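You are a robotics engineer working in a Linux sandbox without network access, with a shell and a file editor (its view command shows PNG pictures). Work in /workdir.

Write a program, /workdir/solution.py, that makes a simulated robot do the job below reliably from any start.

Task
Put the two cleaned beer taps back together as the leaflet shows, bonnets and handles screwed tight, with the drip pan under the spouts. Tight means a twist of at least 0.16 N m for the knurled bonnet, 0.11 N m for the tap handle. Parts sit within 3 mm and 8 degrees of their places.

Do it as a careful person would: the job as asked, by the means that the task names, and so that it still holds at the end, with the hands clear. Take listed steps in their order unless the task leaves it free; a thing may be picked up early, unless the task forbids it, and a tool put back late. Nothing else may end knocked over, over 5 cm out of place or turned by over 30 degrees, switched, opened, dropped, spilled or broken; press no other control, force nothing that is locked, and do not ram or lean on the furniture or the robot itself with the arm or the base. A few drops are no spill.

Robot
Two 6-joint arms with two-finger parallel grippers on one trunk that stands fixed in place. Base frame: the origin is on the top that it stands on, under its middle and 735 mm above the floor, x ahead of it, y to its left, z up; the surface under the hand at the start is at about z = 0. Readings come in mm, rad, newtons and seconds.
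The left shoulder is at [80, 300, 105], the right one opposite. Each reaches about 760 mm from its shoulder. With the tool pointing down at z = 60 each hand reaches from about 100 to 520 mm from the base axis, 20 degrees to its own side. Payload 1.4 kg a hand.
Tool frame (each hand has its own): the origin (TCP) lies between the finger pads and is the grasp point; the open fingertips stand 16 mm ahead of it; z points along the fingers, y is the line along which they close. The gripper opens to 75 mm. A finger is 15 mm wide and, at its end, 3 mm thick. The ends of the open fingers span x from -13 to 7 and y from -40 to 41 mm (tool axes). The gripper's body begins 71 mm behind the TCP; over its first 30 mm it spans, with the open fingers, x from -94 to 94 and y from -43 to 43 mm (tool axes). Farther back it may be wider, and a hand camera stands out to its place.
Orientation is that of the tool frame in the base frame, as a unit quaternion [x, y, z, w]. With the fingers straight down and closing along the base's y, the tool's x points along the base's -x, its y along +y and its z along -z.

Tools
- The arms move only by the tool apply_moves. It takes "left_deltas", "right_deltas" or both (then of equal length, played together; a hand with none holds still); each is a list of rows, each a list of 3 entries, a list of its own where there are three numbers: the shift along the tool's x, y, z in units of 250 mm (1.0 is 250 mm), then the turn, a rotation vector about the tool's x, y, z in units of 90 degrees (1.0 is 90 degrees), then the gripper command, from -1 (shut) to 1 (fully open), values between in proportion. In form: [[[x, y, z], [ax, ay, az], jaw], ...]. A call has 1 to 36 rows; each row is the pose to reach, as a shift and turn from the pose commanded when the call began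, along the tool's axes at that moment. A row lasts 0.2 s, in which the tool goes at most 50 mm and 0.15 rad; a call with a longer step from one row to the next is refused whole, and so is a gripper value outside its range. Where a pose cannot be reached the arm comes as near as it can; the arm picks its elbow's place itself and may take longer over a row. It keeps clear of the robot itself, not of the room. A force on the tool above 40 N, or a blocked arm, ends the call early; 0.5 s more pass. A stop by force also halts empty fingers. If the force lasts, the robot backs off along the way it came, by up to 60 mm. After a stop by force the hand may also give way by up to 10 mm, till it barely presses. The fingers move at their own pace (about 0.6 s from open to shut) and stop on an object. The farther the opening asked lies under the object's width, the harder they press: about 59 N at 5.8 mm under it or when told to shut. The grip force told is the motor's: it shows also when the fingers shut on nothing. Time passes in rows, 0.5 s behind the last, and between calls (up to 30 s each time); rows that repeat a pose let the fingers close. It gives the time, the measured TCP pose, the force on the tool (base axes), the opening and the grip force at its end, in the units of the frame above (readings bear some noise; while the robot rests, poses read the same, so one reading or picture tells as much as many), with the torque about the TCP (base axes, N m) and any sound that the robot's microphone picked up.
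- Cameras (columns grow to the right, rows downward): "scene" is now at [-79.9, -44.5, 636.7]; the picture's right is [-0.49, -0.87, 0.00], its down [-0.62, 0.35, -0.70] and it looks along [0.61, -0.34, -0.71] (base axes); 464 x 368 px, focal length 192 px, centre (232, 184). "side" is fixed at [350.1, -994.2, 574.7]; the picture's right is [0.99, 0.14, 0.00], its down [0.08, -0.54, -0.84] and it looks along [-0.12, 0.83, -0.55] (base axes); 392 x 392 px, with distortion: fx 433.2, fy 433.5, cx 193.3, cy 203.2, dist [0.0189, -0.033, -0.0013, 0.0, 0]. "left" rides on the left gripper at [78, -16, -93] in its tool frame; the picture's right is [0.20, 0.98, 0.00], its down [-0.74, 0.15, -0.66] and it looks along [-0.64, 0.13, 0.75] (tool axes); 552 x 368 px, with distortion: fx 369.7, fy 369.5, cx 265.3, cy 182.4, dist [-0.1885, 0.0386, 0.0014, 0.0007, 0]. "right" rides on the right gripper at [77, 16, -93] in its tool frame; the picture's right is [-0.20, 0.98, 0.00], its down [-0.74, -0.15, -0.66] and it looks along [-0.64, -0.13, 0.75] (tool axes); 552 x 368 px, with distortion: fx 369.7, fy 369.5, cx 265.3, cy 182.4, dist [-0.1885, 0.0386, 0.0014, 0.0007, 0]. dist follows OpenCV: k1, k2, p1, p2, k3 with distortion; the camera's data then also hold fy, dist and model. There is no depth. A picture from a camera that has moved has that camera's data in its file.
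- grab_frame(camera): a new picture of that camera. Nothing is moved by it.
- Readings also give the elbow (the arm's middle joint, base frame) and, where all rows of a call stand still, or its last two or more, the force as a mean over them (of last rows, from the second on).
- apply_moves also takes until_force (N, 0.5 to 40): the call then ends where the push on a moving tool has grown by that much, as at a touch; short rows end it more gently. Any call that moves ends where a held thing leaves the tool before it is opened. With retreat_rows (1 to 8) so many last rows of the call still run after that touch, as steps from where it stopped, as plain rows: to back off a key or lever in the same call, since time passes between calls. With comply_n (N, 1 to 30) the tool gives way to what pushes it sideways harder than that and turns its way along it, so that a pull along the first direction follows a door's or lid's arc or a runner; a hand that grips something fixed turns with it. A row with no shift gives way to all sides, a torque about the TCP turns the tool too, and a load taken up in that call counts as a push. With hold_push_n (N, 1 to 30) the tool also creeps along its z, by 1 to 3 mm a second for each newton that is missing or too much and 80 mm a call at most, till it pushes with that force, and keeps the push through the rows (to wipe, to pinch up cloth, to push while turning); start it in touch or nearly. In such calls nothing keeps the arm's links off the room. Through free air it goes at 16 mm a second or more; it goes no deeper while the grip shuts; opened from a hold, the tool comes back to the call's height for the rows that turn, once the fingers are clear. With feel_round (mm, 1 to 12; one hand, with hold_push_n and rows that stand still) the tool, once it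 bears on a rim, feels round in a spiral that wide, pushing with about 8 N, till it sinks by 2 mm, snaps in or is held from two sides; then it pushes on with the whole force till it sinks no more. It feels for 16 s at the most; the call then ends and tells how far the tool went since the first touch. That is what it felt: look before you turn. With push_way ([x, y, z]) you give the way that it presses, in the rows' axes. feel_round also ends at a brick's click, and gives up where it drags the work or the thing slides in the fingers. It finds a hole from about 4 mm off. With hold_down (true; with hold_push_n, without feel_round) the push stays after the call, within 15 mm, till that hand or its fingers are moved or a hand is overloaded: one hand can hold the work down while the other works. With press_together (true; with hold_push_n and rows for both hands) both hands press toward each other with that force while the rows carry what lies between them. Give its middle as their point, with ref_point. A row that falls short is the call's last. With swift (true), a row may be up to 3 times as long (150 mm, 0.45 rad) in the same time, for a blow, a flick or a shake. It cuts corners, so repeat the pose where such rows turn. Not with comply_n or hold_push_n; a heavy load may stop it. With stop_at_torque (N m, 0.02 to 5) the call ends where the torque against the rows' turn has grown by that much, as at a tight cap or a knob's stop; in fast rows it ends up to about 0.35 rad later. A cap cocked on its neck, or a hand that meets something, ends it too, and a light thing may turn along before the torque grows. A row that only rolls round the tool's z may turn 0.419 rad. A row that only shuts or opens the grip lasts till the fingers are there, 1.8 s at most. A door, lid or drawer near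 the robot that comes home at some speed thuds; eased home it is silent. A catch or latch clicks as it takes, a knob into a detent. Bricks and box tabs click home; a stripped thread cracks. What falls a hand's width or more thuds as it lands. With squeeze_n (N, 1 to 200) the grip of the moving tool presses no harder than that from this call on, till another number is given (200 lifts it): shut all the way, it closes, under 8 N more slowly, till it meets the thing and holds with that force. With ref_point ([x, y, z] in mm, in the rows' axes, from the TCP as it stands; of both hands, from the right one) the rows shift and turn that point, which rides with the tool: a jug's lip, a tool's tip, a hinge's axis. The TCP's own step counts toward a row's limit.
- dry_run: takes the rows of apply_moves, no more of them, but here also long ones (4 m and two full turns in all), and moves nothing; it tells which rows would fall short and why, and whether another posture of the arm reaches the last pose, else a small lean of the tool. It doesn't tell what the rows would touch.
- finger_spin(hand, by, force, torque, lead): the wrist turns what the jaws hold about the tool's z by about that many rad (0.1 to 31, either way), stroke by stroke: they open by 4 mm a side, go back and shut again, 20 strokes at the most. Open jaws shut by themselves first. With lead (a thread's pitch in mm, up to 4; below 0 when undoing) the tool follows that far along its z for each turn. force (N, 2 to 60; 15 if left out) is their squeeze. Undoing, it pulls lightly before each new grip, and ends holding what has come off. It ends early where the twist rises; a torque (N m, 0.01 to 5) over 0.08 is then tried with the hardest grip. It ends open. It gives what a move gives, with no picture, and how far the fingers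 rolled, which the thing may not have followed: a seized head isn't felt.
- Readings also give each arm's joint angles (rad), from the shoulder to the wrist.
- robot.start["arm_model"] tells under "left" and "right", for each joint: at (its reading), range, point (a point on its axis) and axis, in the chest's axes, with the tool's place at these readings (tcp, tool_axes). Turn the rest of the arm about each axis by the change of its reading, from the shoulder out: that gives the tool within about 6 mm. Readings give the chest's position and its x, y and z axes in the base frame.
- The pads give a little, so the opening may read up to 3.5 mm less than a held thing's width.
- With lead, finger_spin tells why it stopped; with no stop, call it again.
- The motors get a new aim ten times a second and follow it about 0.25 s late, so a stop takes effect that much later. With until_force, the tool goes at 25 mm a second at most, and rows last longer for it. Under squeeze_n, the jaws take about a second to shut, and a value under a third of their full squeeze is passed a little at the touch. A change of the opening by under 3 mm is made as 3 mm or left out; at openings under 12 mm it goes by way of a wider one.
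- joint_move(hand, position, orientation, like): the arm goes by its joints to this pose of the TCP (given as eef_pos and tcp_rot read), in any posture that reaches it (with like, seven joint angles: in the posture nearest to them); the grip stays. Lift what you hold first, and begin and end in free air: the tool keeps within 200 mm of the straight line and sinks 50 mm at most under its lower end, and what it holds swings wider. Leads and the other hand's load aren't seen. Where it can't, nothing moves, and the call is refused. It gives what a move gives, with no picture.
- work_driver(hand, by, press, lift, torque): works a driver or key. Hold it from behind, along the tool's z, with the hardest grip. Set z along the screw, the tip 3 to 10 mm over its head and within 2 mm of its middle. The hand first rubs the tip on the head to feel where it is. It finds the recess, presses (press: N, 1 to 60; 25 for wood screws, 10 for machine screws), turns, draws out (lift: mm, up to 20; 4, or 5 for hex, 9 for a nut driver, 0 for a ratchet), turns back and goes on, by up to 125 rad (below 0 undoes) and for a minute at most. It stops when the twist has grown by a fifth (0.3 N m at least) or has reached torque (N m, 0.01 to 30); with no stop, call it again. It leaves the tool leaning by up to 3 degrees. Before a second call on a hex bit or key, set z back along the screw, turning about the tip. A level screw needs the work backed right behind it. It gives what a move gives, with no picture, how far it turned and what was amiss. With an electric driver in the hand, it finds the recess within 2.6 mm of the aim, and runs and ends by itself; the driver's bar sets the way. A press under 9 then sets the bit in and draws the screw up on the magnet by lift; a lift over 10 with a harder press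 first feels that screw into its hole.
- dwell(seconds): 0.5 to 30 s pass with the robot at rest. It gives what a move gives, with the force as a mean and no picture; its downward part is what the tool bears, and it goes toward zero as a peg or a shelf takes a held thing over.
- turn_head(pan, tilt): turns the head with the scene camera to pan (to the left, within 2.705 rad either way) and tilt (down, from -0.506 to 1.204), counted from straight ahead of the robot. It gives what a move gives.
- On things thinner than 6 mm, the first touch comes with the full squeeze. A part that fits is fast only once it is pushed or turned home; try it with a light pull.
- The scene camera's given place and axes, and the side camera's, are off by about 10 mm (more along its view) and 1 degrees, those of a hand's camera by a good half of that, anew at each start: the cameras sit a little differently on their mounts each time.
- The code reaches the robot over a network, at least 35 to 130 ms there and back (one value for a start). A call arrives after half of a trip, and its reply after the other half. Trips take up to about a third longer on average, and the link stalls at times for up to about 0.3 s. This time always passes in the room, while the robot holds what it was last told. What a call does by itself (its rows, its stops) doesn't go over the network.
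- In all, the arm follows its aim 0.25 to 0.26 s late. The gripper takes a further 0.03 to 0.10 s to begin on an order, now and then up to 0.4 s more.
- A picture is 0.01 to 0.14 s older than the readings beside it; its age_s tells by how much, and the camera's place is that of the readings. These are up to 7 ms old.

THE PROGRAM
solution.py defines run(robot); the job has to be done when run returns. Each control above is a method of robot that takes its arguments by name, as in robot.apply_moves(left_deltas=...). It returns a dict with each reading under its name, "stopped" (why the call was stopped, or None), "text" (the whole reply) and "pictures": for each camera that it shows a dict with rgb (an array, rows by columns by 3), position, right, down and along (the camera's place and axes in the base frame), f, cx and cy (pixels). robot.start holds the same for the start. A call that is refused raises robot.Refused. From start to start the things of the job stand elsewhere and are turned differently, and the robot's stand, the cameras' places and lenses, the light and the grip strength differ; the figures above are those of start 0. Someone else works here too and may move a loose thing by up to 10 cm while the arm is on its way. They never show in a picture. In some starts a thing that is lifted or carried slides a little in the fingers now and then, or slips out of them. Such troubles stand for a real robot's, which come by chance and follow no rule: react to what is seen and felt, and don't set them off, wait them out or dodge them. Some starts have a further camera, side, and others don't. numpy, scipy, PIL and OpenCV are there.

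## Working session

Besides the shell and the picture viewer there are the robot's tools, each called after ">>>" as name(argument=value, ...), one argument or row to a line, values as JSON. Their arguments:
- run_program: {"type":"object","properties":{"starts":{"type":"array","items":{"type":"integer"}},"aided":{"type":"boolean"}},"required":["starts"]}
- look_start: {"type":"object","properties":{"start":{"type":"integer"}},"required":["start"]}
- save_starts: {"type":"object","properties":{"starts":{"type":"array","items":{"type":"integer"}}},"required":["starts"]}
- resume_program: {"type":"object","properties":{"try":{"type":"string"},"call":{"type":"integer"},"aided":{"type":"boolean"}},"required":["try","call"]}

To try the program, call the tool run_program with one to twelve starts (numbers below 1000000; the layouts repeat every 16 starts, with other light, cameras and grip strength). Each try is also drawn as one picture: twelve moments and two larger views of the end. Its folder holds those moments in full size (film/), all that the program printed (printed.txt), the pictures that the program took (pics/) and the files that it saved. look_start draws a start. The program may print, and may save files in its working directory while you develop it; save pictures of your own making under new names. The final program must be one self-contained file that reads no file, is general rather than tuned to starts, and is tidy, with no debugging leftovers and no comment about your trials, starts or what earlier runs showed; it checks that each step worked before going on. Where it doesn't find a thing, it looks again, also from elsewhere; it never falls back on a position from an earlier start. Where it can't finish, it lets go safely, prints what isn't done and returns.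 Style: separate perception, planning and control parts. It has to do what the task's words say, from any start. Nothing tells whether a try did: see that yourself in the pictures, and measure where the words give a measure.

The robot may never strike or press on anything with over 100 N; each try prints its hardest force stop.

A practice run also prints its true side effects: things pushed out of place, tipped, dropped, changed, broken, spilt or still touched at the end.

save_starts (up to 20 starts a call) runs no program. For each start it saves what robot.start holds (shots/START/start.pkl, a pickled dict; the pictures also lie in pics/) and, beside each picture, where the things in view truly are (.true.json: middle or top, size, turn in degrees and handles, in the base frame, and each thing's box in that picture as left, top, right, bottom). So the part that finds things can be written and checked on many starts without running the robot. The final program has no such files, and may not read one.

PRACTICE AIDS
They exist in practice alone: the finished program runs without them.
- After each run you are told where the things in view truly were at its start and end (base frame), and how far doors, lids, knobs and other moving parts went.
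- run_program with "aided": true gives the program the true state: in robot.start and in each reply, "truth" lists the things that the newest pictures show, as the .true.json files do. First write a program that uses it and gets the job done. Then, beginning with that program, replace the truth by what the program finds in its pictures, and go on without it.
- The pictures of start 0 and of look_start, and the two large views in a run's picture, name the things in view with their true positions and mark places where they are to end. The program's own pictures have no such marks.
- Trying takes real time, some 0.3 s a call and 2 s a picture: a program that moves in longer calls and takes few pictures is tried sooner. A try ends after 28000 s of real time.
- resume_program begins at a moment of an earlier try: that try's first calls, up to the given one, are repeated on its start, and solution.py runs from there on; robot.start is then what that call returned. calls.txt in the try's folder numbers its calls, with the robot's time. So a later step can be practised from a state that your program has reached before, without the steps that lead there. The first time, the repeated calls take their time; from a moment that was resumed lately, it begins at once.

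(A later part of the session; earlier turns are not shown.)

View /workdir/tmp/m.png

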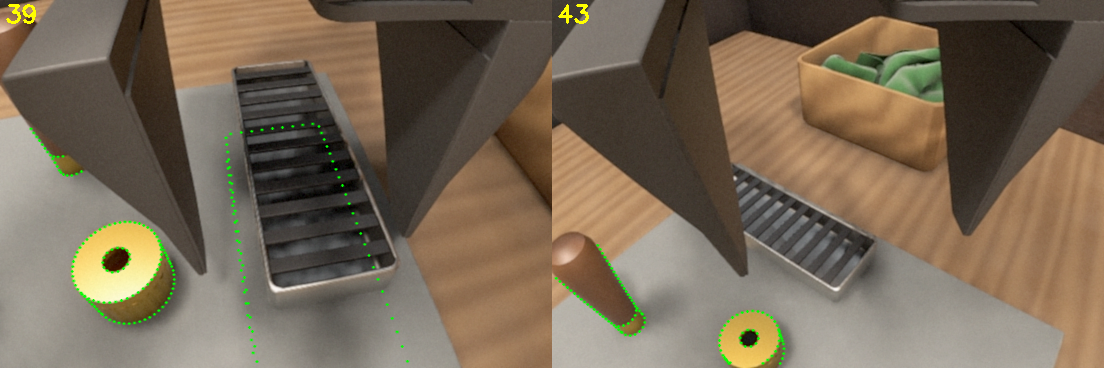

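```bash
cd /workdir && ls && wc -l src/*
```

```text
dev
pics
runs
shots
solution.py
src
start0
tmp
trace.txt
   112 src/00_head.py
   174 src/10_shapes.py
   118 src/20_arm.py
   170 src/30_picture.py
    84 src/32_fingers.py
   204 src/34_world.py
   147 src/35_judge.py
   198 src/36_search.py
   200 src/40_plan.py
   119 src/50_servo.py
   354 src/60_work.py
   344 src/70_steps.py
    58 src/80_job.py
  2282 total
```

```bash
cd /workdir && cat src/70_steps.py src/80_job.py
```

```text
# ======================================================================================
# The steps of the leaflet
# ======================================================================================

PAN_TILT, PAN_LAID, PAN_PLACE = np.radians(25), -68.0, -48.3
TURNS = np.array([0.0, 0.5, -0.5, 1.0, -1.0])

# How high a part comes to rest when it is let go on a tap, and by how much that height and its tilt may be off.
RESTS = {"seal": (SOCKET_FLOOR, 0.3, 0.02), "lever": (BALL_IN_TAP, 0.5, 0.003), "ring": (RING_IN_TAP, 0.6, 0.02),
         "bonnet": (BONNET_ON_THREAD, 1.0, 0.02), "handle": (HANDLE_ON_THREAD, 1.5, 0.02)}

# The thread's lead, the part's height when it is home, the least twist in N m, and the turn in rad that is more than enough.
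Thread = namedtuple("Thread", "lead home twist turn")
THREADS = {"bonnet": Thread(1.5, 123.6, 0.16, 36), "handle": Thread(1.25, 160.2, 0.11, 40)}
TIGHTENING_GRIP = 55


def on_axis(worker, side, height):
    return worker.stand.point(NECK_X, side * NECK_Y, height)


def in_stand(worker, thing):
    return inverse(worker.stand.pose) @ thing.pose


def take_pan(worker):
    """Takes the pan across its middle. If it lies too near the stand for a finger, it is first drawn away by its rim."""
    pan = worker.find("pan")[0]
    bearing = worker.plan.bearing(pan.position)
    along = wrapped(heading(pan.pose) - bearing - 0.4, np.pi) + 0.4
    yaws = bearing + np.array([along, along - np.copysign(np.pi, along)])
    if worker.room_for(pan).stops_tips(by_tip(pan.point(z=grip_height(pan)), yaws[0], 0)):
        worker.take(pan, 0, yaws, 0.7, PLATE_TOP + 1.5 - grip_height(pan))
        worker.glide(shifted(worker.tool(), 18 * unit((pan.position - worker.stand.position) * [1, 1, 0])), 1.5)
        frame = worker.tool() @ worker.held.pose
        pan = worker.let_go(upright(frame[:3, 3] * [1, 1, 0], heading(frame)), (2, 2, *STANDING, 0.03))
        worker.rise(15)
    worker.take(pan, 0, yaws, 1.0)
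    worker.rise(30)
    worker.look()


def bring_pan(worker):
    """Brings the pan onto the front of the plate, tilted so that the hand keeps clear of the spouts."""
    def laid(shift):
        frame = pose((PAN_LAID, 0, PLATE_TOP + (PAN_LAID - PLATE_FRONT) * np.tan(PAN_TILT) + 0.5), rotation([0, -PAN_TILT, 0]))
        options = [worker.stand.pose @ shifted(frame, shift) @ upright(0, yaw) @ inverse(worker.held.pose) for yaw in (np.pi / 2, -np.pi / 2)]
        return max(options, key=lambda tool: -tool[:3, 0] @ worker.stand.pose[:3, 1])

    take_pan(worker)
    worker.travel(laid((-45, 0, 22)), pace=15)
    worker.look()
    worker.settle(laid((-18, 0, 7)), TIP, 1.5, 2.5)
    worker.look()
    worker.glide(laid((0, 0, 4)))
    worker.look()
    worker.trim(TIP, carry(laid((0, 0, 1)), TIP), 1.0, 1.5, 2)


def lay_pan(worker):
    """Lays the pan down at the stand. One that leaves the fingers early there may still be pushed to its place."""
    try:
        bring_pan(worker)
    except Trouble:
        if not worker.has_dropped_near(worker.stand.point(PAN_LAID), 55):
            raise
    frame = worker.stand.pose @ upright((PAN_LAID, 0, PLATE_TOP), np.pi / 2)
    worker.fitted["pan"] = worker.let_go(frame, (4, 4, 2, 0.03, 0.03, 0.04), worker.stand)
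    worker.rise(22)


def shove(worker, facing, start, end):
    """Pushes with the ends of the shut fingers from one point to another. All is given in the stand's frame."""
    axes = rotation([0, -PAN_TILT, 0]) @ tool_pose(0, facing, 0)[:3, :3]

    def at(point):
        return worker.stand.pose @ pose(point - axes @ TIP, axes)

    way, aim, aloft = unit(end - start), end, start - 32 * axes[:, 2]
    worker.travel(at(aloft))
    worker.look()
    worker.glide(at(start), 3)
    worker.settle(at(start), TIP, 1.0, 1.0)
    for _ in range(4):
        worker.glide(at(aim), 1.5)
        lack = (end - carry(inverse(worker.stand.pose) @ worker.tool(), TIP)) @ way
        if lack < 0.7:
            break
        aim = aim + way * min(lack, 4)
    worker.slide(at(end - 8 * way))
    worker.slide(at(end - 8 * way - 32 * axes[:, 2]))


def sight(worker):
    """A new view, with the camera's pose in the stand's frame."""
    view = worker.look()
    return view, inverse(worker.stand.pose) @ worker.world.camera(view)


def measure_pan(worker):
    """The pose of the laid pan in the stand's frame, seen from both sides."""
    pan = worker.fitted["pan"]
    worker.world.loosen(pan, (6, 3, 2, 0.03, 0.02, 0.04))
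    for distance in (112, 130):
        sights = []
        for across in (-20, 20):
            worker.travel(worker.stand.pose @ by_tip((-distance, across, 85), 0, np.radians(10)), 0)
            sights.append(sight(worker))
        fit = pan_at_stand(sights)
        if fit.score > 0.45:
            worker.world.remove(pan)
            pan.pose = worker.stand.pose @ fit.pose
            worker.world.add(pan, (0.5, 0.5, 0.3, 0.005, 0.005, 0.01), worker.stand)
            return fit.pose
    worker.miss(pan)


def push_pan(worker):
    """Pushes the pan to the middle between the rails and back under the spouts."""
    for slack in np.arange(1.3, 2.4, 0.15):
        frame = measure_pan(worker)
        x, y, z = frame[:3, 3]
        if z < 3:
            del worker.fitted["pan"]
            raise Trouble("the pan lies before the plate")
        if lean(frame) > 0.15:
            shove(worker, np.pi / 2, np.array([x - 36, y, 8]), np.array([PLATE_FRONT - 8, y, 8]))
        elif abs(y) > slack + 0.3 or z > PLATE_TOP + 2:
            side = np.sign(y)
            end = np.array([x - 8, side * (PAN_SIZE[0] / 2 + 6.5), PLATE_TOP + 14])
            shove(worker, side * np.pi / 2, end + [0, y + side * 7, 0], end)
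        elif x < PAN_PLACE - slack or abs(wrapped(heading(frame) - np.pi / 2, np.pi)) > 0.05:
            end = np.array([PAN_PLACE - PAN_SIZE[1] / 2 - 2.6, 0, PLATE_TOP + 8])
            shove(worker, np.pi / 2, end + [x - PAN_PLACE - 8, 0, 0], end)
        else:
            return
        worker.world.loosen(worker.stand, (0.5, 0.5, 0, 0, 0, 0.003), worker.fitted.values())
    raise Trouble("the pan did not get to its place")


def take_for_tap(worker, kind, side, highest, wish):
    """Takes a round part, leaning the tool as it must to hold the part at the highest level. Returns the tool's pose there."""
    plan, top = worker.plan, on_axis(worker, side, highest + max(GRIPS[kind].height, 0))
    pitch = plan.least_pitch(lambda pitch: [by_tip(top, plan.bearing(top), pitch)], np.radians(wish))
    part = worker.nearest(kind, top)
    worker.take(part, pitch, plan.bearing(part.position) + TURNS, 0.45 if kind in ("seal", "ring") else 0.7)
    worker.rise(20)
    worker.look()
    return tool_pose(top, plan.bearing(top), pitch)


def come_over(worker, place, rise):
    """Carries the load to just above its place, with a look on the way."""
    worker.travel(shifted(place(), UP * (rise + 15) - 35 * level(worker.plan.bearing(place()[:3, 3]))))
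    worker.look()
    worker.travel(shifted(place(), UP * rise), pace=10)
    worker.look()


def put_on_tap(bring, worker, side):
    """Brings a part to a tap and lets it go. One that leaves the fingers early, right over the tap, may have landed well all the same."""
    try:
        bring(worker, side)
    except Trouble:
        if not worker.has_dropped_near(on_axis(worker, side, 0), 25):
            raise
    kind = worker.taken_from.kind
    height, spread, tilt = RESTS[kind]
    worker.fitted[kind, side] = worker.let_go(upright(on_axis(worker, side, height)), (0.3, 0.3, spread, tilt, tilt, 1e-3), worker.stand)


def sights_of_tap(worker, side):
    """Looks at the neck of a tap from one side after another."""
    worker.rise(8)
    for turn in (0, 0.45 * side, -0.3 * side):
        yaw = worker.plan.bearing(on_axis(worker, side, 0)) + turn
        worker.travel(by_tip(on_axis(worker, side, NECK_TOP + 40) - 35 * level(yaw), yaw, np.radians(12)), 50)
        yield sight(worker)


def inspect(kind, worker, side):
    """Makes sure that a part shows where it was left on a tap."""
    part = worker.fitted[kind, side]
    if not any(part.shows() for _ in sights_of_tap(worker, side)):
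        worker.miss(part)


def bring_seal(worker, side):
    tool = take_for_tap(worker, "seal", side, NECK_TOP + 10, 4)

    def over_rim(tool):
        return (carry(tool, TIP) - on_axis(worker, side, NECK_TOP))[2]

    def place():
        flush = holding(worker.held, tool, on_axis(worker, side, NECK_TOP))
        return shifted(flush, UP * max(0, 1 - over_rim(flush)))

    view = worker.look()
    if worker.held.position[2] > TIP[2] + 5 or not shows_red(view.picture, view.mount, worker.held.pose, view.fingers):
        worker.lose()
        raise Trouble("the seal is not in the fingers")
    come_over(worker, place, 12)
    worker.line_up(place, 0, (6, 3), 0.35)
    worker.dip(TIP, over_rim(worker.tool()))


def seat_seal(worker, side):
    """Makes sure that the seal lies on the floor of the socket; one that hangs askew is poked down with the shut fingers."""
    def poking(depth):
        return by_tip(on_axis(worker, side, NECK_TOP - depth), worker.plan.bearing(on_axis(worker, side, 0)) + turn, np.radians(12))

    for turn in (0, 0.8, -0.8):
        state = next(filter(None, (seal_in_socket(*each, side) for each in sights_of_tap(worker, side))), None)
        if state == "seated":
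            return
        if state is None:
            worker.miss(worker.fitted["seal", side])
        worker.travel(poking(-15), 0)
        worker.look()
        worker.settle(poking(-5), TIP, 0.6, 1.5)
        worker.glide(poking(9))
        worker.glide(poking(-8))
    raise Trouble("the seal hangs askew in its socket")


def lift_lever(worker):
    """Lifts the held lever out of its holder and sees which way its tongue stands."""
    lever, sights = worker.held, []
    for _ in range(6):
        worker.rise(max(8, HOLDER_TOP + 4 - worker.height_of(LEVER_FOOT)))
        view = worker.look()
        if worker.height_of(LEVER_FOOT) > HOLDER_TOP - 2:
            sights.append((view, lever.pose))
        if len(sights) == 3:
            lever.kind, lever.pose = "keyed lever", lever.pose @ upright(0, turn_of_tongue(sights))
            return
    raise Trouble("the lever does not come out of its holder")


def take_lever(worker, side, pitch):
    """Takes a lever with its tongue along the fingers' blades, as the slot will need it."""
    lever, yaws = worker.nearest("lever", on_axis(worker, side, 0)), [heading(worker.stand.pose)]
    for _ in range(3):
        worker.take(lever, pitch, yaws)
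        lift_lever(worker)
        turn = wrapped(heading(worker.tool() @ worker.held.pose) - heading(worker.tool()), np.pi)
        if abs(turn) < 0.4:
            return
        tip = lever.point(z=GRIPS["lever"].height)
        yaw, *yaws = worker.plan.change_of_grip(tip, turn, pitch, Room(worker.world.things, GRIPS["lever"].opening))
        worker.taken_with = by_tip(tip, yaw, pitch)
        lever = worker.put_back()
    raise Trouble("the lever's tongue could not be turned along the slot")


def bring_lever(worker, side):
    plan, slot = worker.plan, heading(worker.stand.pose)
    pitch = plan.least_pitch(lambda pitch: [by_tip(on_axis(worker, side, NECK_TOP + 40), slot + turn, pitch) for turn in (-0.45, 0, 0.45)], np.radians(8))

    def place():
        tool = holding(worker.held, tool_pose(0, slot, pitch), on_axis(worker, side, SOCKET_FLOOR - LEVER_FOOT))
        frame = tool @ worker.held.pose
        return turned(tool, frame[:3, 3], UP * wrapped(heading(worker.stand.pose) - heading(frame), np.pi))

    take_lever(worker, side, pitch)
    come_over(worker, place, 26)
    worker.insert(place, LEVER_FOOT, 20, 0.3, SOCKET_FLOOR - LEVER_FOOT - BALL_IN_TAP, KEYED_ASIDES)


def pass_over_stem(worker, tool, side, spot, clear, across):
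    """Brings the hole at a spot of the load over the end of the lever's stem, from this far above."""
    lever = worker.fitted["lever", side]

    def place():
        return holding(worker.held, tool, lever.point(z=LEVER_TOP) - UP * spot)

    come_over(worker, place, clear + 5)
    worker.insert(place, spot, clear, across, BALL_IN_TAP + LEVER_TOP - HANDLE_ON_THREAD)


def bring_ring(worker, side):
    tool = take_for_tap(worker, "ring", side, BALL_IN_TAP + LEVER_TOP + 14, 8)
    pass_over_stem(worker, tool, side, 0, 8, 0.4)
    worker.glide(holding(worker.held, tool, on_axis(worker, side, NECK_TOP + 8)), 1.5)
    worker.look()


def bring_bonnet(worker, side):
    tool = take_for_tap(worker, "bonnet", side, BALL_IN_TAP + LEVER_TOP + 12, 8)

    def place():
        return holding(worker.held, tool, on_axis(worker, side, NECK_TOP - 1))

    pass_over_stem(worker, tool, side, BONNET_CEILING, 22, 0.6)
    worker.insert(place, 0, 8, 0.4, NECK_TOP - BONNET_ON_THREAD)


def bring_handle(worker, side):
    tool = take_for_tap(worker, "handle", side, BALL_IN_TAP + LEVER_TOP + 16, 20)
    pass_over_stem(worker, tool, side, 0, 8, 0.4)


def screw_tight(kind, worker, side):
    """Turns a part down its thread stroke by stroke, until the twist has grown well beyond what is asked."""
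    part, thread, grip, servo = worker.fitted[kind, side], THREADS[kind], GRIPS[kind], worker.servo

    def tip():
        return on_axis(worker, side, in_stand(worker, part)[2, 3] + grip.height)

    others = [thing for thing in worker.world.things if thing is not worker.stand and thing not in near(worker.world.things, tip(), 30)]
    pitch, last, first = worker.plan.widest_stroke(tip(), Room(others, grip.opening))
    yaw, gauge = worker.plan.bearing(tip()), TwistGauge(thread.twist)
    worker.travel(by_tip(tip(), yaw, pitch), grip.opening, 10)
    for _ in range(int(thread.turn / (first - last)) + 1):
        worker.world.loosen(part, (0, 0, 0.5, 0.005, 0.005, 0))
        worker.look()
        if np.linalg.norm(tip() - carry(worker.tool(), TIP)) > 2.5:
            servo.shake_to(worker.reach(by_tip(tip(), yaw, pitch), servo.joints), rows=8)
        spot, force = tip(), None
        while yaw - last > 0.04 and not gauge.tight:
            if force != (TIGHTENING_GRIP if gauge.seated else grip.force):
                force = TIGHTENING_GRIP if gauge.seated else grip.force
                servo.grip(0, force)
                if servo.opening < grip.width - 5:
                    worker.miss(part)
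            angle = min(0.025 if gauge.seated else 0.47, yaw - last)
            sink = UP * thread.lead * angle / (2 * np.pi)
            worker.swing(by_tip(spot, yaw, pitch), spot, -angle, sink[2])
            yaw, spot = yaw - angle, spot - sink
            gauge.add(servo.reading("torque")[2])
        if gauge.tight:
            break
        servo.grip(grip.opening)
        worker.swing(by_tip(spot, yaw, pitch), spot, first - yaw)
        yaw = first
    else:
        raise Trouble(f"the {kind} did not get tight")
    servo.rest()
    servo.grip(grip.opening)
    worker.world.loosen(part, (0, 0, 0.5, 0.005, 0.005, 0))
    worker.look()
    worker.rise(grip.clear / 2)
    if in_stand(worker, part)[2, 3] > thread.home + 1.5:
        raise Trouble(f"the {kind} is stuck before it is home")
# ======================================================================================
# The job
# ======================================================================================

MOST_TRIES = 5
TAPS = {"right": -1, "left": 1}


def leaflet():
    """The tasks in their order: a name, the key of the part, and the steps that put it in place and finish it."""
    tasks = [("drip pan", "pan", lay_pan, push_pan)]
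    steps = (("seal", bring_seal, seat_seal),
             ("lever", bring_lever, partial(inspect, "lever")),
             ("ring", bring_ring, partial(inspect, "ring")),
             ("bonnet", bring_bonnet, partial(screw_tight, "bonnet")),
             ("handle", bring_handle, partial(screw_tight, "handle")))
    for (kind, bring, finish), (tap, side) in product(steps, TAPS.items()):
        tasks.append((f"{kind} of the {tap} tap", (kind, side), partial(put_on_tap, bring, side=side), partial(finish, side=side)))
    return tasks


def carry_out(worker, key, put, finish):
    """Does one task, beginning anew after trouble."""
    for tries_left in reversed(range(MOST_TRIES)):
        try:
            if key not in worker.fitted:
                put(worker)
            finish(worker)
            return
        except (Trouble, worker.servo.robot.Refused):
            if not tries_left:
                raise
            worker.recover()


def withdraw(worker):
    """Leaves the hand empty and well away from the taps."""
    try:
        worker.recover()
        worker.travel(worker.plan.outlook(worker.plan.bearing(worker.stand.position) - 0.5, 200, 200, 20), FULL_OPENING)
    except (Trouble, worker.servo.robot.Refused) as trouble:
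        worker.servo.grip(FULL_OPENING)
        print(f"The hand could not withdraw: {trouble}.")


def run(robot):
    tasks, worker = leaflet(), None
    try:
        worker = Worker(robot)
        worker.survey()
        while tasks:
            carry_out(worker, *tasks[0][1:])
            tasks.pop(0)
        print("Both taps are put together and the drip pan is in place.")
    except (Trouble, robot.Refused) as trouble:
        print(f"Stopped because {trouble}. Not done: {', '.join(task[0] for task in tasks)}.")
    if worker:
        withdraw(worker)
```

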